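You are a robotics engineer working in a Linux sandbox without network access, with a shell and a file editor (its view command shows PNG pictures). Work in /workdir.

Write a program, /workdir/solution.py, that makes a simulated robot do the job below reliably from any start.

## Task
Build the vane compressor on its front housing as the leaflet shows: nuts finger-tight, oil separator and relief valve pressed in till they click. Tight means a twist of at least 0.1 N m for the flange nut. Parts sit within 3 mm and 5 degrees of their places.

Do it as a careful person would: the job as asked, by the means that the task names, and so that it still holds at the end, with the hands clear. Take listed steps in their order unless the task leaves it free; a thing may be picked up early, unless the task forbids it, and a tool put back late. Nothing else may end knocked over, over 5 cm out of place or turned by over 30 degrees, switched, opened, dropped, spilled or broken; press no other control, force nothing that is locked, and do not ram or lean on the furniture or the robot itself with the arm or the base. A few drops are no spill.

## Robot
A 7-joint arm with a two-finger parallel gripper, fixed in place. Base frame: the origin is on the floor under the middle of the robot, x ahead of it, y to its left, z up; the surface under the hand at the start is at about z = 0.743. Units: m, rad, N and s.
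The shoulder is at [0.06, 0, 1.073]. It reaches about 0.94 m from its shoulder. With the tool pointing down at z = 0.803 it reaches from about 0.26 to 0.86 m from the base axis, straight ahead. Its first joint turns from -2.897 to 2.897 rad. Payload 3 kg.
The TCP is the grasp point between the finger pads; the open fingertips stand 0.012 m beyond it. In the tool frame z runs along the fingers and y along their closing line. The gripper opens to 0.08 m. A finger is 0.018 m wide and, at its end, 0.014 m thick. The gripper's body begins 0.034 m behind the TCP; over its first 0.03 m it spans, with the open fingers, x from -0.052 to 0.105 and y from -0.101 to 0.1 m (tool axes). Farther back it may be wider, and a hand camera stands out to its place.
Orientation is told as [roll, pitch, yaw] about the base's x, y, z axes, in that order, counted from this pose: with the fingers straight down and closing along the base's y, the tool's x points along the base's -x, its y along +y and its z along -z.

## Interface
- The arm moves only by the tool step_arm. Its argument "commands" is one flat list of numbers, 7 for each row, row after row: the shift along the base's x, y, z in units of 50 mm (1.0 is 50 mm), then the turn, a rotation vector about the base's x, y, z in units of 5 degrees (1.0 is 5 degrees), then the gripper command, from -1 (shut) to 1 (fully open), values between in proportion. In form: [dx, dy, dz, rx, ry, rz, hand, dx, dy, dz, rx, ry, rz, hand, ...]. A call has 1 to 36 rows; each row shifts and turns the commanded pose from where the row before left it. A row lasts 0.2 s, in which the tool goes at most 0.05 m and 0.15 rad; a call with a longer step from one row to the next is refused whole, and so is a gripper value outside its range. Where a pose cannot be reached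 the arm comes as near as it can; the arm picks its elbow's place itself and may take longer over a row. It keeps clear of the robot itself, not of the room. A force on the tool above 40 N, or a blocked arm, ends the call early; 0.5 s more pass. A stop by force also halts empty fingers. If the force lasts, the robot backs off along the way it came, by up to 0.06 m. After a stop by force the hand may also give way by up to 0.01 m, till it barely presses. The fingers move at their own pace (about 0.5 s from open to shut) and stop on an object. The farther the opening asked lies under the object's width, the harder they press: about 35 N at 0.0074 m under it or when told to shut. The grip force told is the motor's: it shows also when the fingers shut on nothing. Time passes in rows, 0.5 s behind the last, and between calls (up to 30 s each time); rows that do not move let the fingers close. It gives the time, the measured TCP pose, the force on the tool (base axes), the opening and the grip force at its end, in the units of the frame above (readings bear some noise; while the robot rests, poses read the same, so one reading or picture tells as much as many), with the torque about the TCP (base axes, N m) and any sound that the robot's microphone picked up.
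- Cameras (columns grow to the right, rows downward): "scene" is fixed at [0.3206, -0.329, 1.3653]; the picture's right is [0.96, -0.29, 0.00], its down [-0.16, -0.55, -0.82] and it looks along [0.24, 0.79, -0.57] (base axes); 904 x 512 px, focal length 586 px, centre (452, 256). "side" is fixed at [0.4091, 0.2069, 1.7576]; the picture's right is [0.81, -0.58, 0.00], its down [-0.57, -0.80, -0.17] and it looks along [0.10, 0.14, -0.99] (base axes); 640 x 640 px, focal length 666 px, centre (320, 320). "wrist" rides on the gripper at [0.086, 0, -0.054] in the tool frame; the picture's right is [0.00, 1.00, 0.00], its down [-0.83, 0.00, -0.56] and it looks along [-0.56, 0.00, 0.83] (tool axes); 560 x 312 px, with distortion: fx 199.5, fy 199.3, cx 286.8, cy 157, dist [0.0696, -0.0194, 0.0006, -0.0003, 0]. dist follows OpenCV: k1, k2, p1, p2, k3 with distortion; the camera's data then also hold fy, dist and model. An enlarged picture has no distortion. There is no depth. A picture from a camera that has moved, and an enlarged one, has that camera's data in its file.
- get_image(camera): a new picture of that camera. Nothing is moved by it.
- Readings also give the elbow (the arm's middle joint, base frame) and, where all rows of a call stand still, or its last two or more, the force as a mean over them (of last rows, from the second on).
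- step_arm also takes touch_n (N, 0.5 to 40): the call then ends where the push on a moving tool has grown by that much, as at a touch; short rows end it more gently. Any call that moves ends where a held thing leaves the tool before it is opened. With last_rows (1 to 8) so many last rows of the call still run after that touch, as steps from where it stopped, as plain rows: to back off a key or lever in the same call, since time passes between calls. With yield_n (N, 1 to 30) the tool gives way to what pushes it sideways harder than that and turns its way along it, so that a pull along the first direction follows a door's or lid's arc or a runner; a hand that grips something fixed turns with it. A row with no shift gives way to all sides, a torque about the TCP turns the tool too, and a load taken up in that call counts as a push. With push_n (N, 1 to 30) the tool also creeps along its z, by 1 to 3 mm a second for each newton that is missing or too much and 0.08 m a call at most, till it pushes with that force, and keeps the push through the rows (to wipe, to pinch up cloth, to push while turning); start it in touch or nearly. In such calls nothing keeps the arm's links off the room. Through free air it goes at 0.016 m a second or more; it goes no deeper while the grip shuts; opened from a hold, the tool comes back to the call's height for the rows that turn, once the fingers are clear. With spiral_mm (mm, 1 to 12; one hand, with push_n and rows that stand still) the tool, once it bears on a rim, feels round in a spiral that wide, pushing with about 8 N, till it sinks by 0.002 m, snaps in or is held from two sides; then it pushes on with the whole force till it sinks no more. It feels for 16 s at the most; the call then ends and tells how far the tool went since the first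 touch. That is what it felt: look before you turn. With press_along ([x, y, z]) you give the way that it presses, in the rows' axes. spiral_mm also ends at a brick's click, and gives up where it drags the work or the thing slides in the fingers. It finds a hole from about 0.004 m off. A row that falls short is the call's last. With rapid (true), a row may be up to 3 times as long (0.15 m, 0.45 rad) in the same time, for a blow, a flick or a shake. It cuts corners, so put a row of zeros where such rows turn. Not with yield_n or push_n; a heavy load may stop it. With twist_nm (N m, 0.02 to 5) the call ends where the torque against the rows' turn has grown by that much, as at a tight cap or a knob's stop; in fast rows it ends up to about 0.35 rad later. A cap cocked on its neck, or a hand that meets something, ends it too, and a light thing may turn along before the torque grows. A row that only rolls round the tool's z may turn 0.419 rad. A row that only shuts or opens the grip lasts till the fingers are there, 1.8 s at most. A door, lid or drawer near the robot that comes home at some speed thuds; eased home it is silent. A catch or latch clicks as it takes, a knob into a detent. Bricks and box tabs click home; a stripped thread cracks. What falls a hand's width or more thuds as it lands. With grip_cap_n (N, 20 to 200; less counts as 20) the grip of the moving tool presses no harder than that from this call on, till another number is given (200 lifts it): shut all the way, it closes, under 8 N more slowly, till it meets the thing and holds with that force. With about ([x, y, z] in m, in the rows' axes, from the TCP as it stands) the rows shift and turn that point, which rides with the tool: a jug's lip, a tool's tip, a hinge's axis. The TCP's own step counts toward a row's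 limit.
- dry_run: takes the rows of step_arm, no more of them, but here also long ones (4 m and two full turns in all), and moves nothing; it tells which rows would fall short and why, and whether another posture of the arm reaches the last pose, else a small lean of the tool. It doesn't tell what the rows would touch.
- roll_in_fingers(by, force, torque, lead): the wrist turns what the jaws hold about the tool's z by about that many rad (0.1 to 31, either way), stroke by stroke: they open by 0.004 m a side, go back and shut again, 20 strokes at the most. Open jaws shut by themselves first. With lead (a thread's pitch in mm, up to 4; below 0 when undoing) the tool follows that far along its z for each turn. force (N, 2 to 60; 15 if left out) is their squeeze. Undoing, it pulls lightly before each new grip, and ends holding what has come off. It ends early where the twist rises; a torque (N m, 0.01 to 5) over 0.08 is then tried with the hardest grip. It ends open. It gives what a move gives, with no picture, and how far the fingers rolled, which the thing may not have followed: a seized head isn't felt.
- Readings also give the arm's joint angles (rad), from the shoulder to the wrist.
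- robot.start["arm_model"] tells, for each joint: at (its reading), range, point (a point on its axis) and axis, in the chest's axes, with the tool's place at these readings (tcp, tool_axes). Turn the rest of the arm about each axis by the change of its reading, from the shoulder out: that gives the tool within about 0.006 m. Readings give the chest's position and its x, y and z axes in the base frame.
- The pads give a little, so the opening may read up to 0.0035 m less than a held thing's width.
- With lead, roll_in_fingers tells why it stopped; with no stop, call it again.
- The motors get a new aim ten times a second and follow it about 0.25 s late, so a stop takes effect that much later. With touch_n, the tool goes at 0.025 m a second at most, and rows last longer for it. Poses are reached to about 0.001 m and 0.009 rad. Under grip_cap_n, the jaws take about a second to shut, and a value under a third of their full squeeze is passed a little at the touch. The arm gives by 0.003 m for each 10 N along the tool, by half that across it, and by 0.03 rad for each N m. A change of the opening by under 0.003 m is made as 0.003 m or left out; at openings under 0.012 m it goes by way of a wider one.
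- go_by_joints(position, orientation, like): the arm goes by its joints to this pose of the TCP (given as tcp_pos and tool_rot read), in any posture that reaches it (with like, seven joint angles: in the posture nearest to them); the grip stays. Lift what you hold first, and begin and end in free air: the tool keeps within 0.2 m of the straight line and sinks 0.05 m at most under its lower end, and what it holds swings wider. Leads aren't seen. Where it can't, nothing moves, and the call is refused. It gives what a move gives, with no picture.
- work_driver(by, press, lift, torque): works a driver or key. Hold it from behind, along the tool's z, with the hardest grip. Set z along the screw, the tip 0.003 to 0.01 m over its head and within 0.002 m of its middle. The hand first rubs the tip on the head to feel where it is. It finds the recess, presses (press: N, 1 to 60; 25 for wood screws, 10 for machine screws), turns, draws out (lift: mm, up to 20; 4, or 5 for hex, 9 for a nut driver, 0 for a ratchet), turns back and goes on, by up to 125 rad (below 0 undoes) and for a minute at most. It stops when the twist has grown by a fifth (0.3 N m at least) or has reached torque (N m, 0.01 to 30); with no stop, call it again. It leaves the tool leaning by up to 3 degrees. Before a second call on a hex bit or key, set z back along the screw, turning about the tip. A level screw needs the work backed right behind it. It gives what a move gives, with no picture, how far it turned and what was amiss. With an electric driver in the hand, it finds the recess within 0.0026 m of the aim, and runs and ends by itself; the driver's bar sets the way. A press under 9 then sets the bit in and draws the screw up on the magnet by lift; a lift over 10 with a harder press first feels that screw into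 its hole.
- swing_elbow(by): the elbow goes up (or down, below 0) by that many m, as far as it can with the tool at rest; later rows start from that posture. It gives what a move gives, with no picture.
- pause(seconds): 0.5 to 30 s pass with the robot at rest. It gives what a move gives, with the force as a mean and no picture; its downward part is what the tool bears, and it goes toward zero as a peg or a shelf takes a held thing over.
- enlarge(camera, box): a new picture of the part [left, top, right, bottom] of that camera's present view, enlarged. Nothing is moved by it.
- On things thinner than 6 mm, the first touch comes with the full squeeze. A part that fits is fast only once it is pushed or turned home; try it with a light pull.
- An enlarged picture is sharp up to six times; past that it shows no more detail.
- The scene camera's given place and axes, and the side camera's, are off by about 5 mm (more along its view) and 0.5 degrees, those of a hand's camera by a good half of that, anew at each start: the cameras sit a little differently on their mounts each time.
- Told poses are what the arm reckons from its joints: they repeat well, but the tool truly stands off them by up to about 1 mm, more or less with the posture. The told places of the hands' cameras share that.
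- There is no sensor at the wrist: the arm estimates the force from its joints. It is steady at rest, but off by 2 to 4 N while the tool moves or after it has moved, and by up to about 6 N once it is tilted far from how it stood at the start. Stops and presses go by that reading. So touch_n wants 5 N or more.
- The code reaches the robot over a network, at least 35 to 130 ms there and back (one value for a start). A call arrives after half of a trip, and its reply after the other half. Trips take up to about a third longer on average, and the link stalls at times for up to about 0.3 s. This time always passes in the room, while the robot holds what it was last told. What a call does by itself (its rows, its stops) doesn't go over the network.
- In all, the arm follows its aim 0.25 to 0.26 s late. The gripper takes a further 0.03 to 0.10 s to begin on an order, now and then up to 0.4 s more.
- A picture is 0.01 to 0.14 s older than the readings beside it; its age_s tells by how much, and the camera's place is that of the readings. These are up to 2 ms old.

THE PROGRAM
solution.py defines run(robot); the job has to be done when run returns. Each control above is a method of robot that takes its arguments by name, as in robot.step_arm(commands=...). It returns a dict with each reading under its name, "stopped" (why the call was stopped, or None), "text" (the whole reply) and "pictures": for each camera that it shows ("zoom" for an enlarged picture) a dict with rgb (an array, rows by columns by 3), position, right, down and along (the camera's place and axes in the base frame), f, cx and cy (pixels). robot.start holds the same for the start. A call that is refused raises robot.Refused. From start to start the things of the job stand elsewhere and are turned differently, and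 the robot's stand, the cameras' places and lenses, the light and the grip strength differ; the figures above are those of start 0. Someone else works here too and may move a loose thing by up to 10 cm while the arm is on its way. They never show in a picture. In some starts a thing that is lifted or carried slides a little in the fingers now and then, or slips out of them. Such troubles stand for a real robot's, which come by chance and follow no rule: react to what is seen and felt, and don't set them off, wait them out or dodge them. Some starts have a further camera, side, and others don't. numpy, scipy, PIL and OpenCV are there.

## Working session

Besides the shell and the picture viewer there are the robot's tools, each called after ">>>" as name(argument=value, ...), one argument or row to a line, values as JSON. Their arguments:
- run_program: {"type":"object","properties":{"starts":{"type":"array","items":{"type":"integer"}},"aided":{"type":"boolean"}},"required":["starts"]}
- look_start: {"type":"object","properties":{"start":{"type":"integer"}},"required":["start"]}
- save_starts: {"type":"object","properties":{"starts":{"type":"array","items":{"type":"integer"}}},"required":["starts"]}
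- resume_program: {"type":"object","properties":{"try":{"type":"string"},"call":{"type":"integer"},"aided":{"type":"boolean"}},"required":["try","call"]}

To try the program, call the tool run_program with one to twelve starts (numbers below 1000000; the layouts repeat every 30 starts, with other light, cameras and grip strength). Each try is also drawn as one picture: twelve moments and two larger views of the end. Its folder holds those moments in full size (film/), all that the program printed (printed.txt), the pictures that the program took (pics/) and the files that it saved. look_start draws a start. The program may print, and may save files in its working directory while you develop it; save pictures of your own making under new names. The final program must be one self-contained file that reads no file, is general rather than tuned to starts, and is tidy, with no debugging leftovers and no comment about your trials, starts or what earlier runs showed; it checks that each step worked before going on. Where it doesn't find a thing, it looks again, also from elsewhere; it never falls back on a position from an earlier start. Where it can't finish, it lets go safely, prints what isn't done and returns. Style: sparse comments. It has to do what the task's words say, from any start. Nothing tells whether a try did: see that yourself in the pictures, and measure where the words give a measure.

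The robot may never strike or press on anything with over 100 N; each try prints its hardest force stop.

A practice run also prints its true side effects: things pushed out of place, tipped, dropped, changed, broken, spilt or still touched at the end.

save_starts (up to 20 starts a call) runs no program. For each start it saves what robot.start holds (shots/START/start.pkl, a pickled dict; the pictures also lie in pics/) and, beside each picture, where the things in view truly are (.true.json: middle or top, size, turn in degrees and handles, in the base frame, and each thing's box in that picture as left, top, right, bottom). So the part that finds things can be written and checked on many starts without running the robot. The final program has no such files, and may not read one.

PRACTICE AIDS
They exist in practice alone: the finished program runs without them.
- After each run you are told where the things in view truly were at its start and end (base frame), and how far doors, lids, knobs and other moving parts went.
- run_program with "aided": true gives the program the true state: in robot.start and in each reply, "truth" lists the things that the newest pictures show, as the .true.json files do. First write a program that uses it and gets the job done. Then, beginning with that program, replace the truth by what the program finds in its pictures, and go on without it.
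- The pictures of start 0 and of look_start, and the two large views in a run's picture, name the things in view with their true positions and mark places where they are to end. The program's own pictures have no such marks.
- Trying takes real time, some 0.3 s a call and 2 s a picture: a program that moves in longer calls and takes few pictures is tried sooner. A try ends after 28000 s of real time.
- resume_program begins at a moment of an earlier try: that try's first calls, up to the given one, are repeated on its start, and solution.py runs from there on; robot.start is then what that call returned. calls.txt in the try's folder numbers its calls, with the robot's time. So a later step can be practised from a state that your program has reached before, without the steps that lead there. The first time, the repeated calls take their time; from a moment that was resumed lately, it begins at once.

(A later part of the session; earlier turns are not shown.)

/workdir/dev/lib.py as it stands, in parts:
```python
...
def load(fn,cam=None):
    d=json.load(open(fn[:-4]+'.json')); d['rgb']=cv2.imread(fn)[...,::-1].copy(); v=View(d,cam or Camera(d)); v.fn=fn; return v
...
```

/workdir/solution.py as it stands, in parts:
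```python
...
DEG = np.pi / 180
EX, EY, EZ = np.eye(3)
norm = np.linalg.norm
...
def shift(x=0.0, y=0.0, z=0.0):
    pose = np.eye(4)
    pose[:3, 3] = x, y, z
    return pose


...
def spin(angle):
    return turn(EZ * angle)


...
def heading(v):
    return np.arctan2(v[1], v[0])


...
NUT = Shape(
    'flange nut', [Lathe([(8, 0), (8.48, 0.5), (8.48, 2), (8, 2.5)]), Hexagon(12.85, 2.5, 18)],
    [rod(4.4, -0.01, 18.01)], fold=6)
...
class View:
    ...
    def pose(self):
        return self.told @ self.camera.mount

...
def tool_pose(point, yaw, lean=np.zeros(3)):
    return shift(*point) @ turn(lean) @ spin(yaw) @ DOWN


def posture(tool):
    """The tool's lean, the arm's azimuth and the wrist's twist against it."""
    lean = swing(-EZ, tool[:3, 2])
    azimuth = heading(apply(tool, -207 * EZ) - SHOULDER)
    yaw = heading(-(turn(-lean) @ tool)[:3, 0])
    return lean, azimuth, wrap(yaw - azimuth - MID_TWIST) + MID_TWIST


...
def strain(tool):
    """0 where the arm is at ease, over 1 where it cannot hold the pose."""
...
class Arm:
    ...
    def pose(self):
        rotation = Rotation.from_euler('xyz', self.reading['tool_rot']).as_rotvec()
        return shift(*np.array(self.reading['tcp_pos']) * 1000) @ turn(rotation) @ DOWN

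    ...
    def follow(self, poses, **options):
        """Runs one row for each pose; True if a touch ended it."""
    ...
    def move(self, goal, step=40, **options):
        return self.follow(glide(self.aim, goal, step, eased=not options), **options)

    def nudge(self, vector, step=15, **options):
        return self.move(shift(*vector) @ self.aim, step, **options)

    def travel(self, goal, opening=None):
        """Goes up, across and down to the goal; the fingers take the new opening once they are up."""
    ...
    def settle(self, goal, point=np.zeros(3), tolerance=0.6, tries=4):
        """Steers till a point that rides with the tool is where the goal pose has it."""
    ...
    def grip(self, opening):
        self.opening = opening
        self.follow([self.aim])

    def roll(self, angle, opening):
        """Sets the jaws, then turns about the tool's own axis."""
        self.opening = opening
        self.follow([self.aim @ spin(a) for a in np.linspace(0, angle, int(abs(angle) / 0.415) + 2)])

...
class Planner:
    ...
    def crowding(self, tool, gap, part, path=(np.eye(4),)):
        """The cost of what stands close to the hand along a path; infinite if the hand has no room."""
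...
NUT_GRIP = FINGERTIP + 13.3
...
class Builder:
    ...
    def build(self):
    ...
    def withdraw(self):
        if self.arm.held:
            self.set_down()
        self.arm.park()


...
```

View /workdir/runs/042_start247/film.png

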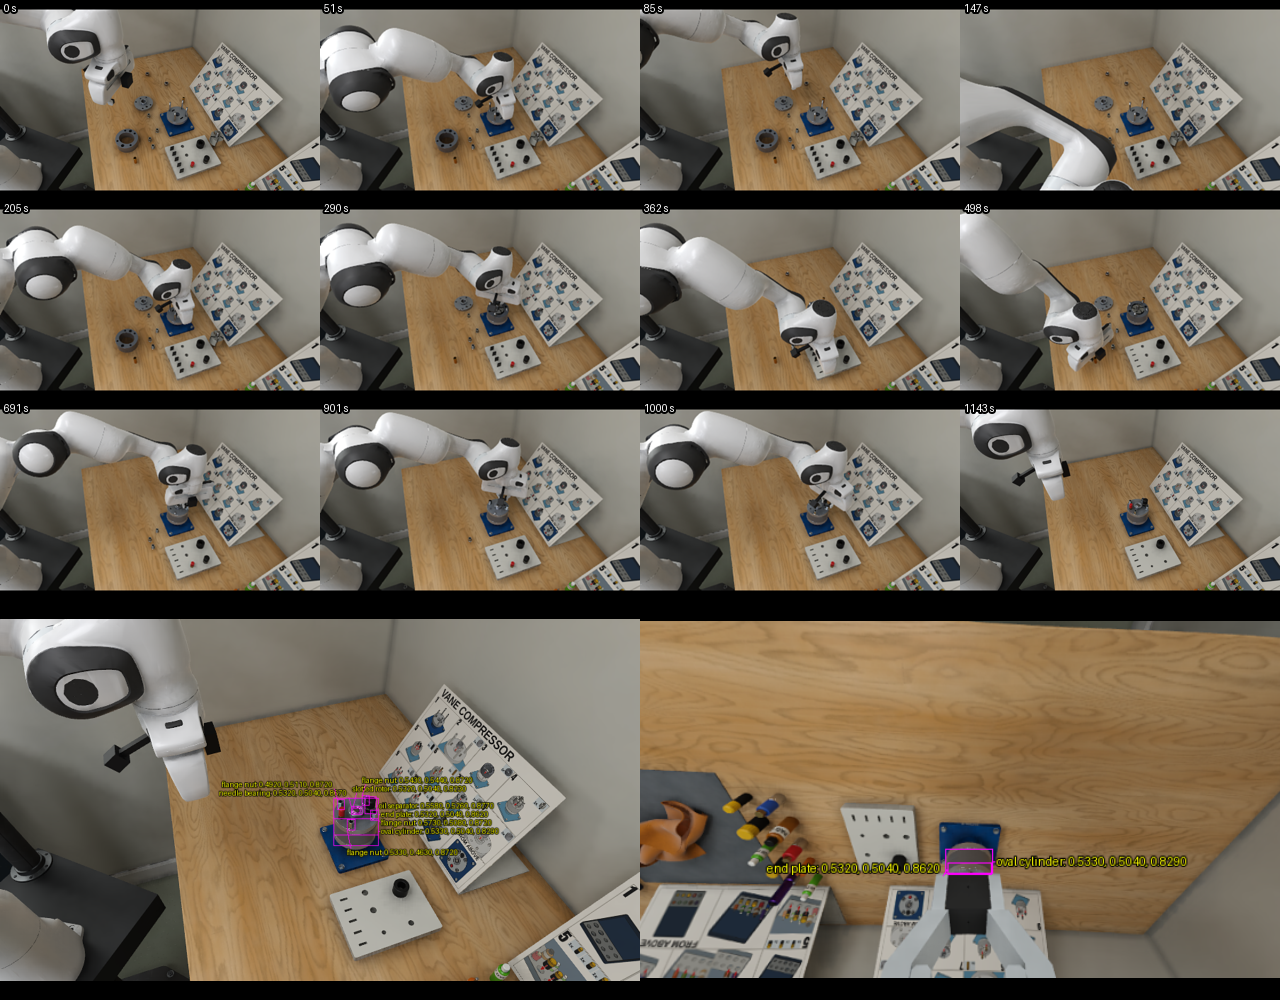

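```bash
cd /workdir; sed -n 1664,2143p solution.py
```

```text
# ---------------------------------------------------------------- job

# Each step: part, host, place in the host's frame, mouth, depths and guide (see Seat).
STEPS = (
    [(BEARING, HOUSING, shift(z=-15.5), 15.5, (2.5, 1.7), HOUSING),
     (CYLINDER, HOUSING, shift(), STUD_TOP, (STUD_TOP, 45), HOUSING),
     (ROTOR, HOUSING, shift(z=-38), 40, (40, 30), CYLINDER)]
    + [(VANE, ROTOR, spin(k * SLOT_PITCH) @ shift(18, 8, 38), 39.5, (24, 15, 7), ROTOR) for k in range(2, 7)]
    + [(SLEEVE, CYLINDER, shift(*p), 40, (22, 15, 9), CYLINDER) for p in SLEEVE_HOLES]
    + [(PLATE, HOUSING, shift(z=40), 26, (26, 18), CYLINDER),
       (BEARING, PLATE, shift(z=10), 15.5, (2.5, 1.7), PLATE)]
    + [(NUT, HOUSING, shift(*STUDS[k][:2], 54), STUD_TOP - 54, (1.5, 0), PLATE) for k in (0, 2, 1, 3)]
    + [(VALVE, PLATE, shift(*VALVE_PORT, 6), 8, (8, 2.2), PLATE),
       (SEPARATOR, PLATE, shift(*SEPARATOR_PORT, 6), 8, (8, 4), PLATE)])
SNAP_FITS = (VALVE, SEPARATOR)
ATTEMPTS = 30
HANDY_LIES = (100, 60, -40)
HOVER = 12
FLUSH = 1.8
PRESS_FORCE = 31
FREE_THREAD = 36.3
SHAFT_GRIP = FINGERTIP + 88
NUT_GRIP = FINGERTIP + 13.3
STROKE, STROKE_END = 240 * DEG, -1.75


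class Builder:
    def __init__(self, robot):
        self.bench = Bench()
        self.arm = Arm(robot, self.bench)
        self.survey = Survey(self.arm, self.bench)
        self.planner = Planner(self.arm, self.bench)
        self.done = self.detours = 0
        self.width = 0.0
        self.last_seen = {}

    def build(self):
        self.survey.take_stock()
        fitted = {HOUSING: self.survey.housing}
        seated = {step[0]: [] for step in STEPS}
        for shape, host, local, mouth, depths, guide in STEPS:
            seat = Seat(shape, fitted[host], local, mouth, depths, fitted[guide])
            fitted[shape] = self.install(seat)
            seated[shape].append((seat, fitted[shape]))
            if shape is VANE:
                self.index_rotor(fitted[ROTOR], [vane for _, vane in seated[VANE]])
            if shape is NUT and len(seated[NUT]) == len(STUDS):
                # Each nut slackens the earlier ones a little, so all get a second turn.
                for seat, nut in seated[NUT]:
                    nut.slack = True
                    self.install(seat, nut)
            self.done += 1

    def install(self, seat, part=None):
        arm, target, self.detours = self.arm, seat, 0
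        for _ in range(ATTEMPTS):
            try:
                if not part:
                    target = target if arm.held else self.fetch(seat)
                    part = self.deliver(target, seat)
                if part and self.finish(part, seat):
                    part.loose = False
                    return part
                if part and part.loose:
                    part = None
            except Slipped as trouble:
                print(trouble)
                lost, part = arm.held or part, None
                where = apply(arm.load_pose, lost.shape.middle) if arm.held else lost.centre
                if arm.held and norm((where - seat.pose[:3, 3])[:2]) < 6:
                    part, lost.pose = lost, seat.pose
                else:
                    self.miss(lost, where)
                arm.held = None
            except (Setback, arm.robot.Refused) as trouble:
                print(trouble)
        raise Unfinished(f'the {seat.shape.name} could not be fitted')

    def miss(self, part, where):
        self.bench.things.remove(part)
        self.last_seen[part.shape] = where

    def handiest(self, spots, part):
        """Spots for a part, those with room round them and within easy reach first."""
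        things = [apply(pose, shape.feelers) for shape, pose in self.bench.others(part)]
        obstacles = np.vstack([self.bench.clutter] + things)
        crowded = np.maximum(135 - cKDTree(obstacles[:, :2]).query(spots[:, :2])[0], 0)
        remote = abs(norm(spots[:, :2], axis=1) - 520)
        return spots[np.argsort(0.1 * crowded ** 2 + 2 * remote + 0.3 * norm(spots - part.centre, axis=1))]

    def free_spot(self, part):
        spots = lattice(np.arange(-250, 151, 25), np.arange(-270, -89, 20), [-FACE_HEIGHT])
        return self.handiest(apply(self.survey.housing.pose, spots), part)[0]

    def rests(self, part):
        """Places where a part can be set down to be taken anew."""
        tray = self.survey.tray
        for place in RACKED[VANE] if part.shape is VANE else ():
            if all(norm((t.centre - apply(tray.pose, place))[:2]) > 10 for t in self.bench.things if t is not part):
                yield Seat(VANE, tray, shift(*place), TRAY_TOP - place[2], (11, 7))
        yield Spot(part.shape, self.free_spot(part), HANDY_LIES[self.detours % len(HANDY_LIES)] * DEG)

    def ways_out(self, part):
        """Shifts that bring a part to where it can be taken, the shortest first."""
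        for length in (25, 45, 70, 100, 135):
            goals = self.handiest(part.centre + [polar(length, k * 15 * DEG) for k in range(24)], part)
            yield from (way for way in goals - part.centre if self.planner.can_take(part, way))

    def drag_out(self, part):
        """Draws a part out of a tight or far corner with a fingertip; False if there is no room for that."""
        arm = self.arm
        for way in itertools.islice(self.ways_out(part), 6):
            for stroke in (way, way / 2, way / 4):
                plan = self.planner.drag(part, stroke) if norm(stroke) > 10 else None
                if plan:
                    tool, gap = plan
                    arm.travel(shift(z=25) @ tool, gap)
                    self.miss(part, part.centre + stroke)
                    arm.move(shift(z=-6) @ tool, 2.5, touch_n=7)
                    arm.move(shift(z=arm.pose[2, 3] - tool[2, 3] - 2.5) @ tool)
                    arm.nudge(stroke, 4, touch_n=18)
                    arm.nudge(30 * EZ, 8)
                    return True
        return False

    def choose_plan(self, seat):
        """The easiest way to fill a seat: straight from where a part lies, else by way of a rest."""
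        parts = sorted(self.bench.loose(seat.shape), key=lambda p: p.setbacks)
        parts = [p for p in parts if norm((p.centre - seat.pose[:3, 3])[:2]) < 12] or parts
        if seat.shape is BEARING:
            # One behind the housing goes first, before the compressor grows in front of it.
            parts = [min(parts, key=lambda p: (p.setbacks // 4, norm(p.centre - self.survey.on_table(0, 110))))]
        ways = itertools.chain(((0, part, seat) for part in parts),
                               ((3, part, rest) for part in parts for rest in self.rests(part)))
        cheapest, best = np.inf, None
        for detour, part, place in ways:
            extra = detour + part.setbacks
            plan = self.planner.plan(part, place) if extra + 1.7 < cheapest else None
            if plan and plan.cost + extra < cheapest:
                cheapest, best = plan.cost + extra, plan
        if not best:
            parts[0].setbacks += 4
            if not self.drag_out(parts[0]) and len(self.bench.loose(seat.shape)) == 1:
                self.miss(parts[0], parts[0].centre)
            raise Setback(f'the {seat.shape.name} lay where the fingers cannot take it')
        return best

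    def fetch(self, seat):
        """Takes up a part for the seat; returns the place to which this grasp can bring it."""
        arm, shape = self.arm, seat.shape
        lacking = len(self.bench.loose(shape)) < sum(step[0] is shape for step in STEPS[self.done:])
        if lacking and shape in self.last_seen and self.survey.search_near(shape, self.last_seen[shape]):
            del self.last_seen[shape]
        if not self.bench.loose(shape) and not self.survey.search_everywhere(shape):
            raise Unfinished(f'no {shape.name} is in sight')
        plan = self.choose_plan(seat)
        part = plan.part
        part.setbacks += 1
        self.planner.thwarted.append(plan.tool)
        local = inv(part.pose) @ plan.tool
        top = apply(part.pose, shape.feelers)[:, 2].max()
        arm.travel(shift(z=top + 12 - FINGER.lowest(plan.tool)) @ plan.tool, plan.opening)
        self.recheck(part)
        tool = part.pose @ local
        if norm(between(plan.tool, tool)) > 0.25 or self.planner.crowding(tool, plan.opening, part) == np.inf:
            raise Setback(f'the {shape.name} has moved')
        if arm.follow(glide(arm.aim, placed(tool, [*tool[:2, 3], arm.aim[2, 3]]), 10)) or arm.move(tool, 5, touch_n=9):
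            if arm.pose[2, 3] > tool[2, 3] + 2:
                self.survey.review(part.centre)
                raise Setback(f'the fingers met something above the {shape.name}')
        else:
            arm.settle(tool, tolerance=0.8, tries=2)
        arm.grip(0)
        if abs(arm.gap + 1 - plan.grasp.width) > 2:
            if part.setbacks > 1 and arm.gap < 2:
                self.miss(part, part.centre)
            arm.grip(plan.opening)
            raise Setback(f'the grip on the {shape.name} failed')
        self.planner.thwarted.clear()
        error = inv(tool) @ arm.pose
        arm.grasp = plan.grasp.pose @ shift(error[0, 3], 0, error[2, 3]) @ turn(EY * error[0, 2])
        arm.held, arm.held_gap, arm.clicks, self.width = part, arm.gap, 0, plan.grasp.width
        arm.nudge(20 * EZ, 8)
        return plan.seat

    def recheck(self, part):
        """Measures a part afresh just before it is taken."""
        shape, screens = part.shape, self.bench.others(part)
        view = self.arm.look(part.centre, shape.radius + 8)
        sight = spin(heading(part.centre - view.eye))
        poses = [refine(shape, part.pose, [view], slack, sight, screens) for slack in (RESTING, SIDEWAYS)]
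        stances = headings(shape, placed(part.pose, EZ * part.pose[2, 3]), shape.fold if tilt(part.pose) < 0.05 else 1)
        fits = [(match(shape, p, [view], screens), p) for p in poses]
        fits += detect(shape, view, stances, part.centre, 10, screens=screens)
        score, pose = max(fits, key=lambda f: f[0] - 0.03 * norm(apply(f[1], shape.middle) - part.centre))
        pose = nearest_twin(shape, pose, part.pose)
        if score < 0.4:
            if shape not in RACKED or not self.survey.follow_tray():
                self.miss(part, part.centre)
            raise Setback(f'the {shape.name} is no longer where it was')
        part.pose = pose

    def deliver(self, target, seat):
        """Brings the held part to the target, or else to a rest; returns it if it is now on its seat."""
        part = self.arm.held
        for place in itertools.chain([target], self.rests(part)):
            for attempt in range(3):
                goal, opening = self.line_up(place)
                if goal is None:
                    break
                if self.lead_in(place, goal, attempt):
                    if place is seat:
                        self.fasten(part, seat)
                    self.let_go(opening)
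                    if isinstance(place, Spot):
                        self.detours += 1
                        self.miss(part, place.point)
                    elif place is not seat:
                        part.pose = place.pose
                    return part if place is seat else None
        self.set_down()
        return None

    def set_down(self):
        """Lowers the held part onto a free spot, however it sits in the fingers, and lets go."""
        arm, part = self.arm, self.arm.held
        spot = self.free_spot(part)
        with suppress(Setback):
            arm.travel(tool_pose(spot + 130 * EZ, heading(spot)))
        with suppress(Setback):
            arm.move(placed(arm.aim, [*arm.aim[:2, 3], spot[2]]), 4, touch_n=7)
        self.let_go(self.width + 10)
        self.miss(part, part.centre)

    def line_up(self, place):
        """Holds the part over a place and measures both; returns where to let it go and the opening for that."""
        arm, part = self.arm, self.arm.held
        drift, measured = np.zeros(3), False
        for _ in range(4):
            _, tool, opening = self.planner.release_pose(part, arm.grasp, self.width, place)
            if tool is None:
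                break
            goal = tool @ inv(arm.grasp)
            over = shift(z=place.depth(goal) + HOVER) @ tool
            if measured and norm(over[:3, 3] - arm.aim[:3, 3]) < 6 and norm(between(over, arm.aim)) < 0.07:
                return shift(*drift) @ goal, opening
            arm.travel(over)
            view = arm.look(apply(arm.load_pose, part.shape.middle) - 15 * EZ, max(part.shape.radius + 15, 45))
            if part.shape is not VANE:
                self.measure_grasp(view)
            measured = True
            if place.guide:
                drift = self.drift(place.guide, view, arm.load_pose, part)
        return None, None

    def measure_grasp(self, view):
        """Finds how the part sits in the fingers: as it was taken or slid down, else also shifted and turned."""
        arm, shape, pose = self.arm, self.arm.held.shape, self.arm.load_pose
        screens = self.bench.others(arm.held)
        frame = spin(heading(arm.pose[:3, 1]) - np.pi / 2)
        large = shape.size > 60
        sliding = np.array([1e-3, 1, 5, 1e-5, 1e-5, 0.2 if large else 1e-5])
        free = sliding + [3, 0, 0, 0.1 * large, 0.2, 0]

        def fit(starts, slack):
            fits = [refine(shape, p, [view], slack, frame, screens) for p in starts]
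            return best_of((evidence(shape, p, [view], screens)[0], p) for p in fits)

        score, seen = fit([shift(z=-z) @ pose for z in (0, 3.5, 7, 10.5)], sliding)
        slid = [shift(z=z) @ pose for z in range(-21, 22, 3)]
        swung = [about(apply(arm.pose, 5 * EZ), frame[:3, 1] * a * DEG) @ seen for a in np.arange(-45, 46, 7.5)]
        for starts in ([seen], slid + swung):
            other, turned = fit(starts, free)
            clear = other > score + 0.1 and (score < 0.5 or norm(between(seen, turned)) > 4 * DEG)
            if clear or large and len(starts) == 1:
                score, seen = other, turned
            if score > 0.5:
                break
        if score > 0.35:
            arm.grasp = inv(seen) @ arm.pose

    def drift(self, guide, view, pose, part):
        """How far the guide seems shifted in this view, with the part at this pose in front of it."""
        screens = self.bench.others(guide, part) + [(part.shape, pose)]
        slack = RESTING if view.pose[2, 2] < -0.45 else SIDEWAYS * [1, 1, 1, 1, 1, 1e-5]
        seen = refine(guide.shape, guide.pose, [view], slack, spin(heading(view.pose[:3, 2])), screens)
        if guide.shape is ROTOR and match(ROTOR, seen, [view], screens) < 0.6:
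            fits = [refine(ROTOR, guide.pose @ spin(a * DEG), [view], screens=screens) for a in range(-32, 33, 8)]
            seen = best_of((match(ROTOR, p, [view], screens), p) for p in fits)[1]
        drift = seen[:3, 3] - guide.pose[:3, 3]
        if norm(drift) > 3.5 or match(guide.shape, seen, [view], screens) < 0.3:
            return np.zeros(3)
        if guide.shape is ROTOR:
            guide.pose = placed(seen, guide.pose[:3, 3])
        return drift

    def lead_in(self, place, goal, attempt):
        """Lowers the part by feel; True once it is far enough in to be let go."""
        arm, shape = self.arm, self.arm.held.shape
        depth, tool = place.depth(goal), goal @ arm.grasp
        foot = apply(inv(tool), apply(goal, shape.middle) - EZ * shape.middle[2])
        if not arm.move(shift(z=depth + 3) @ tool, 5, touch_n=12):
            arm.settle(shift(z=depth + 3) @ tool, foot)
            heights = np.r_[np.arange(depth + 2, depth - 6, -1.2), np.arange(depth - 6, 0, -3)]
            arm.follow([shift(z=h) @ tool for h in (*heights[heights > 0], 0, -0.7)], touch_n=8)
        enough = min(place.depths[-1], depth) - (2.5 if shape is NUT and attempt else 1)
        if place.depth(arm.load_pose) < enough and place.guide:
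            arm.press(9)
        if shape in SNAP_FITS and place.guide:
            return self.snap_in(place, enough, attempt)
        if place.depth(arm.load_pose) < enough and attempt and place.guide:
            arm.feel_in()
        return place.depth(arm.load_pose) > enough

    def snap_in(self, seat, enough, attempt):
        """Presses the held part; True once it clicks or is seen to stand upright in its port, not on the rim."""
        arm = self.arm
        for feeling in (False, True):
            if feeling:
                arm.feel_in()
            if seat.depth(arm.load_pose) > enough:
                arm.press(22, seat.mouth)
                if arm.clicks:
                    return True
                self.measure_grasp(arm.look(apply(arm.load_pose, seat.shape.middle), 45))
                if tilt(arm.load_pose) < 10 * DEG and seat.depth(arm.load_pose) > 3 - 0.7 * attempt:
                    return True
        return False

    def fasten(self, part, seat):
        if part.shape is BEARING:
            self.arm.press(10)
        elif part.shape is NUT:
            self.run_down(part, seat, FREE_THREAD)

    def let_go(self, opening):
        arm = self.arm
        if arm.held:
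            arm.held.pose, arm.held = arm.load_pose, None
        for _ in range(3):
            with suppress(Blocked):
                arm.grip(opening)
                arm.nudge(30 * EZ, 10)
                return

    def index_rotor(self, rotor, vanes):
        """Turns the rotor on by one slot.

        The oval's narrow side pushes the newest vane right in, and the next slot comes clear of the studs.
        """
        arm, axis = self.arm, rotor.pose[:3, 3]
        goal = heading(self.survey.housing.pose[:3, 0]) - len(vanes) * SLOT_PITCH
        for _ in range(4):
            angle = wrap(heading(rotor.pose[:3, 0]) - goal)
            if abs(angle) < 3 * DEG:
                return
            _, azimuth, twist = posture(arm.aim)
            tool = tool_pose(axis + SHAFT_GRIP * EZ, azimuth + np.clip(twist, 0, 2.5))
            with suppress(Setback):
                arm.travel(shift(z=24) @ tool, 28)
                arm.move(tool, 5, touch_n=9)
                arm.grip(0)
                if abs(arm.gap - 15.5) < 1.5:
                    with suppress(Blocked):
                        arm.roll(angle, 0)
                    for thing in (rotor, *vanes):
                        thing.pose = about(axis, between(tool, arm.pose) * EZ) @ thing.pose
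            self.let_go(28)
        raise Unfinished('the rotor does not turn')

    def run_down(self, nut, seat, free_turn):
        """Turns the gripped nut, at last in short steps, till it resists so that its corners pry the jaws apart.

        That takes the full squeeze times the width of a flat, over 0.2 N m.
        """
        arm = self.arm
        flats = np.clip(arm.gap, 11.5, 12.5)
        for _ in range(60):
            room = posture(arm.aim)[2] - STROKE_END
            if room < 0.25:
                arm.roll(-STROKE, 20)
                room += STROKE
                if abs(arm.aim[2, 3] - seat.pose[2, 3] - NUT_GRIP) > 0.3:
                    arm.move(placed(arm.aim, [*arm.aim[:2, 3], seat.pose[2, 3] + NUT_GRIP]), 3)
            angle = np.clip(free_turn, 0.25, room)
            free_turn -= angle
            arm.roll(angle, 0)
            if abs(arm.gap - flats) > 0.7:
                nut.slack = arm.gap < flats
                return

    def tighten(self, nut, seat, height):
        arm = self.arm
        point = [*nut.pose[:2, 3], seat.pose[2, 3] + NUT_GRIP]
        tools = [tool_pose(point, heading(nut.pose[:3, 0]) + k * 60 * DEG) for k in range(6)]
        tool = min(tools, key=lambda t: abs(posture(t)[2] - 0.3))
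        arm.travel(shift(z=height + 12) @ tool, 20)
        arm.move(tool, 5, touch_n=8)
        arm.grip(0)
        self.run_down(nut, seat, (height - 1) * FREE_THREAD / seat.mouth)
        arm.grip(20)
        arm.nudge(30 * EZ, 10)

    def finish(self, part, seat):
        """Sees the part home on its seat; False if it will not go."""
        # A black vane in its black slot is easier to feel than to see.
        height = FLUSH if part.shape is VANE else self.gauge(part, seat)
        for _ in range(3):
            if height < FLUSH and not part.slack:
                break
            if part.shape is NUT:
                self.tighten(part, seat, height)
                height = self.gauge(part, seat)
            else:
                height = self.press_home(part, seat)
                part.slack = part.shape in SNAP_FITS and not self.arm.clicks and height > 0.7
                self.gauge(part, seat, height)
        return height < FLUSH and not part.slack

    def gauge(self, part, seat, felt=None):
        """Looks for the part on its seat; returns how far it stands proud. If in doubt, it is felt for first."""
        shape, screens = part.shape, self.bench.others(part)
        top = apply(seat.pose, EZ * shape.high[2])
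        for view in itertools.islice(self.survey.watch(top, max(shape.radius, 45), [part]), 3):
            drift = self.drift(seat.guide, view, seat.pose, part)
            home = shift(*drift) @ seat.pose
            starts = [home @ spin(a) for a in np.arange(0, 1.2, 0.2)] if shape.fold > 2 else [home]
            fits = [refine(shape, p, [view], screens=screens, spread=1) for p in starts]
            score, pose = best_of((match(shape, p, [view], screens) * (norm((p - home)[:2, 3]) < 2.6), p) for p in fits)
            rising, cocked = np.array([[1e-3, 1e-3, 5, 1e-5, 1e-5, 1], [1, 1, 1, 0.1, 0.1, 1]])
            heights = np.arange(2.5, seat.mouth + 2, 3) if felt is None else [felt]
            fits = [refine(shape, shift(z=h) @ placed(pose, home[:3, 3]), [view], rising, screens=screens)
                    for h in heights if score < 0.6 and h > FLUSH]
            fits = [refine(shape, p, [view], slack, screens=screens, spread=spread)
                    for p in fits for slack, spread in ((RESTING, 0.5), (cocked, 1.5))]
            fits = [p for p in fits if p[2, 3] > home[2, 3] + FLUSH and norm((p - home)[:2, 3]) < 2.6]
            score, pose = best_of([(score, pose)] + [(match(shape, p, [view], screens) - 0.05, p) for p in fits])
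            if score > (0.25 if shape is SLEEVE else 0.35):
                part.pose = nearest_twin(shape, shift(*-drift) @ pose, seat.pose)
                return pose[2, 3] - home[2, 3]
        if felt is None and shape is not NUT and (shape not in SNAP_FITS or self.arm.clicks):
            return seat.mouth
        raise Slipped(f'the {shape.name} is not on its seat')

    def press_home(self, part, seat):
        """Presses on the part with the fingertips; returns how far it still stands proud."""
        arm, shape = self.arm, part.shape
        gap = 16 if shape in (BEARING, PLATE) else 0
        spots = {CYLINDER: [(42, 0), (-42, 0)], VANE: [(3, 0), (3, 3)]}.get(shape, [(0, 0)])
        tools = [(0, tool_pose(apply(seat.pose, [*spot, shape.high[2] + FINGERTIP + 1]), yaw))
                 for spot in spots for yaw in heading(seat.pose[:3, 0]) + np.arange(24) * 15 * DEG]
        tool = self.planner.easiest(tools, [(0, gap)], part)[1]
        if tool is None:
            raise Setback(f'the fingers cannot get at the top of the {shape.name}')
        arm.travel(shift(z=seat.mouth - seat.depth(part.pose) + 6) @ tool, gap)
        arm.move(tool, 5, touch_n=7)
        height = arm.pose[2, 3] - tool[2, 3] + 1
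        if shape is BEARING or shape in SNAP_FITS:
            height = arm.press(PRESS_FORCE)[2, 3] - tool[2, 3] + 1
        elif height > FLUSH:
            height = arm.press(12)[2, 3] - tool[2, 3] + 1
        arm.nudge(25 * EZ, 10)
        return height

    def withdraw(self):
        if self.arm.held:
            self.set_down()
        self.arm.park()


def run(robot):
    builder = Builder(robot)
    try:
        builder.build()
    except (Setback, Unfinished, robot.Refused) as trouble:
        print(f'Stopped: {trouble}')
    with suppress(Setback, robot.Refused):
        builder.withdraw()
    left = [step[0].name for step in STEPS[builder.done:]]
    print('Not fitted: ' + ', '.join(left) if left else 'The compressor is built.')
```

```bash
cd /workdir
cp solution.py dev/final_040.py; sed -n 12,92p solution.py; sed -n 698,953p solution.py; tail -4 runs/042_start247/calls.txt; ls shots | head -3; ls shots/0/pics 2>/dev/null | head
```

```text
DEG = np.pi / 180
EX, EY, EZ = np.eye(3)
norm = np.linalg.norm


def unit(v):
    return v / (norm(v, axis=-1, keepdims=True) + 1e-12)


def shift(x=0.0, y=0.0, z=0.0):
    pose = np.eye(4)
    pose[:3, 3] = x, y, z
    return pose


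def turn(vector):
    pose = np.eye(4)
    pose[:3, :3] = cv2.Rodrigues(np.asarray(vector, float))[0]
    return pose


def spin(angle):
    return turn(EZ * angle)


def placed(pose, point):
    pose = pose.copy()
    pose[:3, 3] = point
    return pose


def inv(pose):
    back = np.eye(4)
    back[:3, :3] = pose[:3, :3].T
    back[:3, 3] = -pose[:3, 3] @ pose[:3, :3]
    return back


def apply(pose, points):
    return np.asarray(points) @ pose[:3, :3].T + pose[:3, 3]


def between(a, b):
    """Rotation vector that turns pose a into pose b."""
    return Rotation.from_matrix(b[:3, :3] @ a[:3, :3].T).as_rotvec()


def swing(a, b):
    """Shortest rotation vector that takes direction a to direction b."""
    axis = np.cross(a, b)
    return unit(axis) * np.arctan2(norm(axis), np.dot(a, b))


def heading(v):
    return np.arctan2(v[1], v[0])


def polar(radius, angle):
    return np.array([radius * np.cos(angle), radius * np.sin(angle), 0.0])


def wrap(angle):
    return (angle + np.pi) % (2 * np.pi) - np.pi


def ramp(x, zero, one):
    return np.clip((x - zero) / (one - zero), 0, 1)


def lattice(*axes):
    return np.stack(np.meshgrid(*axes, indexing='ij'), -1).reshape(-1, len(axes))


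def tilt(pose):
    return np.arccos(np.clip(pose[2, 2], -1, 1))


def about(point, rotation):
    return shift(*point) @ turn(rotation) @ shift(*-point)


# ---------------------------------------------------------------- arm

DOWN = np.diag([-1.0, 1, -1, 1])
SHOULDER = np.array([60.0, 0, 1073])
UPPER_ARM, LOWER_ARM = 327, 393
WRIST_CAMERA = np.array([[0, -0.827, -0.562, 85], [1, 0, 0, 0], [0, -0.562, 0.827, -55], [0, 0, 0, 1]])
MID_TWIST, TWIST_RANGE = 0.8, 2.7
STIFFNESS = 3.4


class Setback(Exception):
    """A step went wrong and may be tried again."""


class Slipped(Setback):
    """The part is not where it should be."""


class Blocked(Setback):
    """The robot ended a move early."""


class Unfinished(Exception):
    """The job cannot go on."""


def tool_pose(point, yaw, lean=np.zeros(3)):
    return shift(*point) @ turn(lean) @ spin(yaw) @ DOWN


def posture(tool):
    """The tool's lean, the arm's azimuth and the wrist's twist against it."""
    lean = swing(-EZ, tool[:3, 2])
    azimuth = heading(apply(tool, -207 * EZ) - SHOULDER)
    yaw = heading(-(turn(-lean) @ tool)[:3, 0])
    return lean, azimuth, wrap(yaw - azimuth - MID_TWIST) + MID_TWIST


def wrist_of(tool, lean, azimuth):
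    return apply(tool, -207 * EZ) - apply(turn(lean), polar(88, azimuth))


def elbow_angles(wrist):
    """Seen from the wrist: how steeply the shoulder lies above it, and the elbow above the shoulder."""
    back = SHOULDER - wrist
    bend = np.arccos(np.clip((back @ back + LOWER_ARM ** 2 - UPPER_ARM ** 2) / (2 * LOWER_ARM * norm(back)), -1, 1))
    return np.arcsin(unit(back)[2]), bend


def forearm(tool):
    wrist = wrist_of(tool, *posture(tool)[:2])
    slope, bend = elbow_angles(wrist)
    return shift(*wrist) @ spin(heading(SHOULDER - wrist)) @ turn(-EY * (slope + 0.7 * bend))


def strain(tool):
    """0 where the arm is at ease, over 1 where it cannot hold the pose."""
    lean, azimuth, twist = posture(tool)
    wrist = wrist_of(tool, lean, azimuth)
    sideways, outward = abs(lean @ polar(1, azimuth)), lean @ polar(1, azimuth - np.pi / 2)
    return max(0, (norm(wrist - SHOULDER) - 674) / 40, (260 - norm((wrist - SHOULDER)[:2])) / 80,
               (outward + sum(elbow_angles(wrist)) - 1.67) / 0.55,
               (abs(twist - MID_TWIST) + 0.5 * sideways - TWIST_RANGE) / 0.3 + 1)


def glide(a, b, step, turn_step=0.13, eased=True):
    """Poses from a to b, turning the wrist the way that its joint allows."""
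    (lean_a, *yaw_a), (lean_b, *yaw_b) = posture(a), posture(b)
    yaw_a, yaw_b = sum(yaw_a), sum(yaw_b)
    need = max(norm(b[:3, 3] - a[:3, 3]) / step, (abs(yaw_b - yaw_a) + norm(lean_b - lean_a)) / turn_step)
    speeds = np.ones(max(1, int(np.ceil(need))))
    if eased and need > 0.6:
        speeds = np.r_[0.4, speeds, 0.3]
    return [tool_pose(a[:3, 3] + s * (b[:3, 3] - a[:3, 3]), yaw_a + s * (yaw_b - yaw_a),
                      lean_a + s * (lean_b - lean_a)) for s in np.cumsum(speeds) / speeds.sum()]


class Arm:
    """The robot's moves. aim is the commanded pose; grasp is the tool's pose in the frame of the held thing."""

    def __init__(self, robot, bench):
        self.robot, self.bench, self.reading = robot, bench, robot.start
        self.aim, self.opening = self.pose, self.gap
        self.camera = self.held = self.grasp = None
        self.held_gap = 0.0
        self.clicks = 0
        self.fell_short = False
        self.out_of_reach = []

    @property
    def pose(self):
        rotation = Rotation.from_euler('xyz', self.reading['tool_rot']).as_rotvec()
        return shift(*np.array(self.reading['tcp_pos']) * 1000) @ turn(rotation) @ DOWN

    @property
    def gap(self):
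        return self.reading['finger_gap'] * 1000

    @property
    def force(self):
        return np.array(self.reading['ft_force'])

    @property
    def cramped(self):
        return self.fell_short or abs(self.reading['joint angles'][2]) > (2 if self.held else 1.3)

    @property
    def load_pose(self):
        return self.pose @ inv(self.grasp)

    def is_off(self, goal, tolerance):
        return max(norm(self.pose[:3, 3] - goal[:3, 3]), 150 * norm(between(self.pose, goal))) > tolerance

    def rows(self, start, poses):
        hand = float(np.clip(self.opening / 40 - 1, -1, 1))
        return [float(v) for a, b in zip([start] + poses, poses)
                for v in (*(b[:3, 3] - a[:3, 3]) / 50, *between(a, b) / (5 * DEG), hand)]

    def can_follow(self, poses):
        if all(strain(p) < 0.2 and norm(posture(p)[0]) < 0.2 for p in poses):
            return True
        try:
            reply = self.robot.dry_run(commands=self.rows(self.aim, poses[::-max(2, len(poses) // 30 + 1)][::-1]))
        except self.robot.Refused:
            return False
        return 'would fall short' not in reply

    def reaches(self, tool):
        if not self.can_follow(glide(self.aim, shift(z=40) @ tool, 40, 0.2, False) + [tool]):
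            self.out_of_reach.append(tool)
        return not self.fails_at(tool)

    def fails_at(self, tool):
        return any(norm(tool[:3, 3] - p[:3, 3]) < 30 and norm(between(tool, p)) < 0.15 for p in self.out_of_reach)

    def take(self, reading):
        self.reading = reading
        self.clicks += any(sound in str(reading.get('heard')) for sound in ('click', 'snap'))

    def follow(self, poses, **options):
        """Runs one row for each pose; True if a touch ended it."""
        for k in range(0, len(poses), 36):
            start, batch = self.aim, poses[k:k + 36]
            self.take(self.robot.step_arm(commands=self.rows(start, batch), **options))
            why = self.reading['stopped'] or ''
            if not why and self.is_off(batch[-1], 20):
                why, self.fell_short = 'the arm fell short', True
            touched = 'as was asked' in why
            if touched:
                way = unit(batch[-1][:3, 3] - start[:3, 3])
                self.aim = shift(*way * (way @ (self.pose[:3, 3] - batch[-1][:3, 3]))) @ batch[-1]
            else:
                self.aim = self.pose if why else batch[-1]
            if self.held and ('left the tool' in why or self.gap < 0.4 * self.held_gap):
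                raise Slipped(f'the {self.held.shape.name} slipped out of the fingers')
            if touched:
                return True
            if why:
                raise Blocked(why)
        return False

    def move(self, goal, step=40, **options):
        return self.follow(glide(self.aim, goal, step, eased=not options), **options)

    def nudge(self, vector, step=15, **options):
        return self.move(shift(*vector) @ self.aim, step, **options)

    def travel(self, goal, opening=None):
        """Goes up, across and down to the goal; the fingers take the new opening once they are up."""
        opening = self.opening if opening is None else opening
        if self.cramped:
            self.park()
        gap = self.gap if self.held else opening
        for ascent, rest in self.bench.routes(self.aim, goal, gap, self.held, self.grasp):
            if self.can_follow(ascent + rest):
                if opening != self.opening:
                    self.follow(ascent)
                    self.opening, ascent = opening, []
                self.follow(ascent + rest)
                if self.is_off(goal, 3):
                    self.aim = self.pose
                    self.move(goal, 15)
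                return
        raise Setback('no free way for the arm')

    def park(self):
        """Takes the hand up and back, and gives a cramped arm an easy posture there."""
        azimuth, table, cramped = float(heading(self.aim[:3, 3])), self.bench.table, self.cramped
        point = polar(420, azimuth) + EZ * (table + 350)
        for goal in (shift(z=max(table + 240 - self.aim[2, 3], 0)) @ self.aim, tool_pose(point, azimuth)):
            with suppress(Blocked):
                self.move(goal, 25)
        if cramped:
            with suppress(self.robot.Refused):
                self.take(self.robot.go_by_joints(position=(point / 1000).tolist(), orientation=[0, 0, azimuth],
                                                  like=[azimuth, -0.6, 0, 2.5, 0, 1.2, 0]))
            self.aim, self.fell_short = self.pose, False

    def settle(self, goal, point=np.zeros(3), tolerance=0.6, tries=4):
        """Steers till a point that rides with the tool is where the goal pose has it."""
        self.follow(glide(self.aim, goal, 12) + [goal])
        for k in range(tries):
            miss, twist = apply(goal, point) - apply(self.pose, point), between(self.pose, goal)
            twist *= norm(twist) > 0.009
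            if norm(miss * [1, 1, 0.6]) < tolerance + 0.06 * k and not twist.any():
                break
            miss -= np.cross(twist, goal[:3, :3] @ point)
            self.aim = placed(turn(-0.8 * twist) @ self.aim, self.aim[:3, 3] - 0.75 * miss)
            self.follow([goal] * 2)

    def press(self, force, reach=45):
        """Pushes down, giving way sideways, till the tool rests under the force or after a click; returns its pose."""
        bias, top, clicks = self.force * [1, 1, 0], self.pose[2, 3], self.clicks
        reached, still = self.pose, False
        for _ in range(16):
            load = self.force - bias
            if still and (load[2] > force - 2 or self.clicks > clicks) or reached[2, 3] < top - reach:
                break
            down = np.clip((force - load[2]) / STIFFNESS, still, 5)
            step = np.append(np.clip(load[:2] * 0.12, -1, 1), -down)
            try:
                self.follow([shift(*step * share) @ self.aim for share in (0.35, 0.7, 1)])
            except Blocked:
                return min(reached, self.pose, key=lambda p: p[2, 3])
            reached, still = self.pose, reached[2, 3] - self.pose[2, 3] < 0.2
        self.move(placed(self.aim, self.pose[:3, 3]), 6)
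        return reached

    def feel_in(self):
        with suppress(Blocked):
            self.follow([self.aim] * 2, push_n=8, spiral_mm=3, press_along=[0, 0, -1])
        self.aim = self.pose

    def grip(self, opening):
        self.opening = opening
        self.follow([self.aim])

    def roll(self, angle, opening):
        """Sets the jaws, then turns about the tool's own axis."""
        self.opening = opening
        self.follow([self.aim @ spin(a) for a in np.linspace(0, angle, int(abs(angle) / 0.415) + 2)])

    def look(self, point, radius):
        """A wrist picture of the ball round a point."""
        q = apply(inv(self.pose @ WRIST_CAMERA), point)
        ray = q[:2] / max(q[2], 20)
        spread = min(ray @ ray, 2)
        centre = ray * 199.5 * (1 + 0.07 * spread - 0.02 * spread ** 2) + [287, 157]
        half = np.clip(radius / max(q[2], 20) * 210, 26, 156) * np.array([560 / 312, 1])
        centre = np.clip(centre, half, [560, 312] - half)
        box = [int(round(v)) for v in (*centre - half, *centre + half)]
        picture = self.robot.enlarge(camera='wrist', box=box)['pictures']['zoom']
        self.camera = self.camera or Camera(picture)
        return View(picture, self.camera, fingers(self.pose, self.gap))


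665 1137.3 s step_arm
666 1137.3 s enlarge
667 1139.1 s step_arm
668 1143.0 s step_arm
0
1
10
000_scene.json
000_scene.png
000_scene.true.json
000_side.json
000_side.png
000_side.true.json
000_wrist.json
000_wrist.png
000_wrist.true.json
```

```bash
cd /workdir; f=$(find shots -name "*.true.json" | head -1); python3 -c "
import json,sys
d=json.load(open('$f'))
print(type(d))
x=d if isinstance(d,list) else d.get('things',d)
print([t for t in x if 'nut' in str(t)][:2])
"; cat dev/resume.py | head -50
```

```text
<class 'dict'>
[{'name': 'flange nut', 'centre': [0.362, 0.653, 0.757], 'size': [0.017, 0.017, 0.018], 'yaw': -122.0, 'tilt': 0, 'foot_top_z': [0.748, 0.766], 'box': [529, 47, 550, 59]}, {'name': 'flange nut', 'centre': [0.356, 0.578, 0.757], 'size': [0.017, 0.017, 0.018], 'yaw': -36.0, 'tilt': 0, 'foot_top_z': [0.748, 0.766], 'box': [488, 43, 507, 54]}]
import sys, glob, base64, zlib
run, done = sys.argv[1], int(sys.argv[2]); last = int(sys.argv[3]) if len(sys.argv) > 3 else 99
d = glob.glob(f'/workdir/runs/{run}*')[0]
blob = base64.b64encode(zlib.compress(open(f'{d}/ck{done:02d}.pkl', 'rb').read())).decode()
print([l for l in open(d + '/printed.txt') if l.strip().endswith(f'checkpoint {done}')])
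open('/tmp/ov.py', 'w').write(f"""
import base64 as _b64, zlib as _z
_ck = _pickle.loads(_z.decompress(_b64.b64decode('{blob}')))
STEPS = STEPS[:{last}]
_build = Builder.build
def _resume(b):
    shapes = {{s.name: s for s in globals().values() if isinstance(s, Shape)}}
    for n, p, loose, sb in _ck['things']:
        t = Thing(shapes[n], np.array(p), loose); t.setbacks = sb; b.bench.things.append(t)
        if t.shape is HOUSING: b.survey.housing = t
        if t.shape is TRAY: b.survey.tray = t
        if t.shape is LEAFLET: b.survey.leaflet = t
    b.bench.table, b.bench.clutter = _ck['table'], np.array(_ck['clutter'], float).reshape(-1, 3)
    c = b.arm.camera = Camera.__new__(Camera); c.mount, c.gain = np.array(_ck['mount']), np.array(_ck['gain'])
    b.arm.aim, b.arm.opening, b.done = np.array(_ck['aim']), _ck['opening'], _ck['done']
    note('resumed', (b.arm.pose - b.arm.aim)[:3, 3])
    b.survey.take_stock = lambda: None
    _build(b)
Builder.build = _resume
""")
```

```bash
cd /workdir; cat > /tmp/meas.py <<'E'


def run(robot):
    b = Builder(robot)
    b.build()
    arm = b.arm
    nuts = [t for t in b.bench.things if t.shape is NUT and not t.loose]

    def true_yaw(nut):
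        for cam in ('wrist', 'scene'):
            tr = robot.get_image(camera=cam).get('truth') or []
            tr = tr.get('things', []) if isinstance(tr, dict) else tr
            near = [t for t in tr if t['name'] == 'flange nut' and norm(np.array(t['centre']) * 1000 - nut.centre) < 8]
            if near:
                return near[0]['yaw']

    def sweep(steps, opening):
        out = []
        arm.opening = opening
        for a in steps:
            goal = arm.aim @ spin(a * DEG)
            arm.follow([goal] * 3)
            r = robot.pause(seconds=2.0)
            out.append((r['moment'][2], r['finger_gap'] * 1000))
        return np.array(out)

    for nut in nuts:
        try:
            point = [*nut.pose[:2, 3], nut.pose[2, 3] + NUT_GRIP]
            tools = [tool_pose(point, heading(nut.pose[:3, 0]) + k * 60 * DEG) for k in range(6)]
            tools = [t for t in tools if strain(t) < 0.9 and strain(t @ spin(0.4)) < 0.9]
            tool = min(tools, key=lambda t: min(b.planner.crowding(t, 20, nut), 99) + 0.1 * abs(posture(t)[2] - 0.3))
            arm.travel(shift(z=45) @ tool, 20)
            before = true_yaw(nut)
            arm.move(tool, 5, touch_n=8)
            arm.settle(tool)
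            arm.roll(-10 * DEG, 20)
            free = sweep([2] * 5, 20)
            arm.grip(0)
            shut = sweep([0, 1.5, 1.5, 1.5, 1.5], 0)
            mid = true_yaw(nut)
            more = sweep([2, 2, 3, 3], 0)
            arm.grip(20)
            back = sweep([0, 2], 20)
            arm.nudge(45 * EZ, 10)
            print('yaw', before, mid, true_yaw(nut), 'free', free[:, 0].round(2), 'shut', np.r_[shut, more][:, 0].round(2),
                  'gap', np.r_[shut, more][:, 1].round(1), 'open', back[:, 0].round(2))
        except (Setback, robot.Refused) as e:
            print('measure', e)
    b.withdraw()
E
cat dev/final_040.py /tmp/meas.py > solution.py; python3 -c "import solution"
```

```text
(no output)
```

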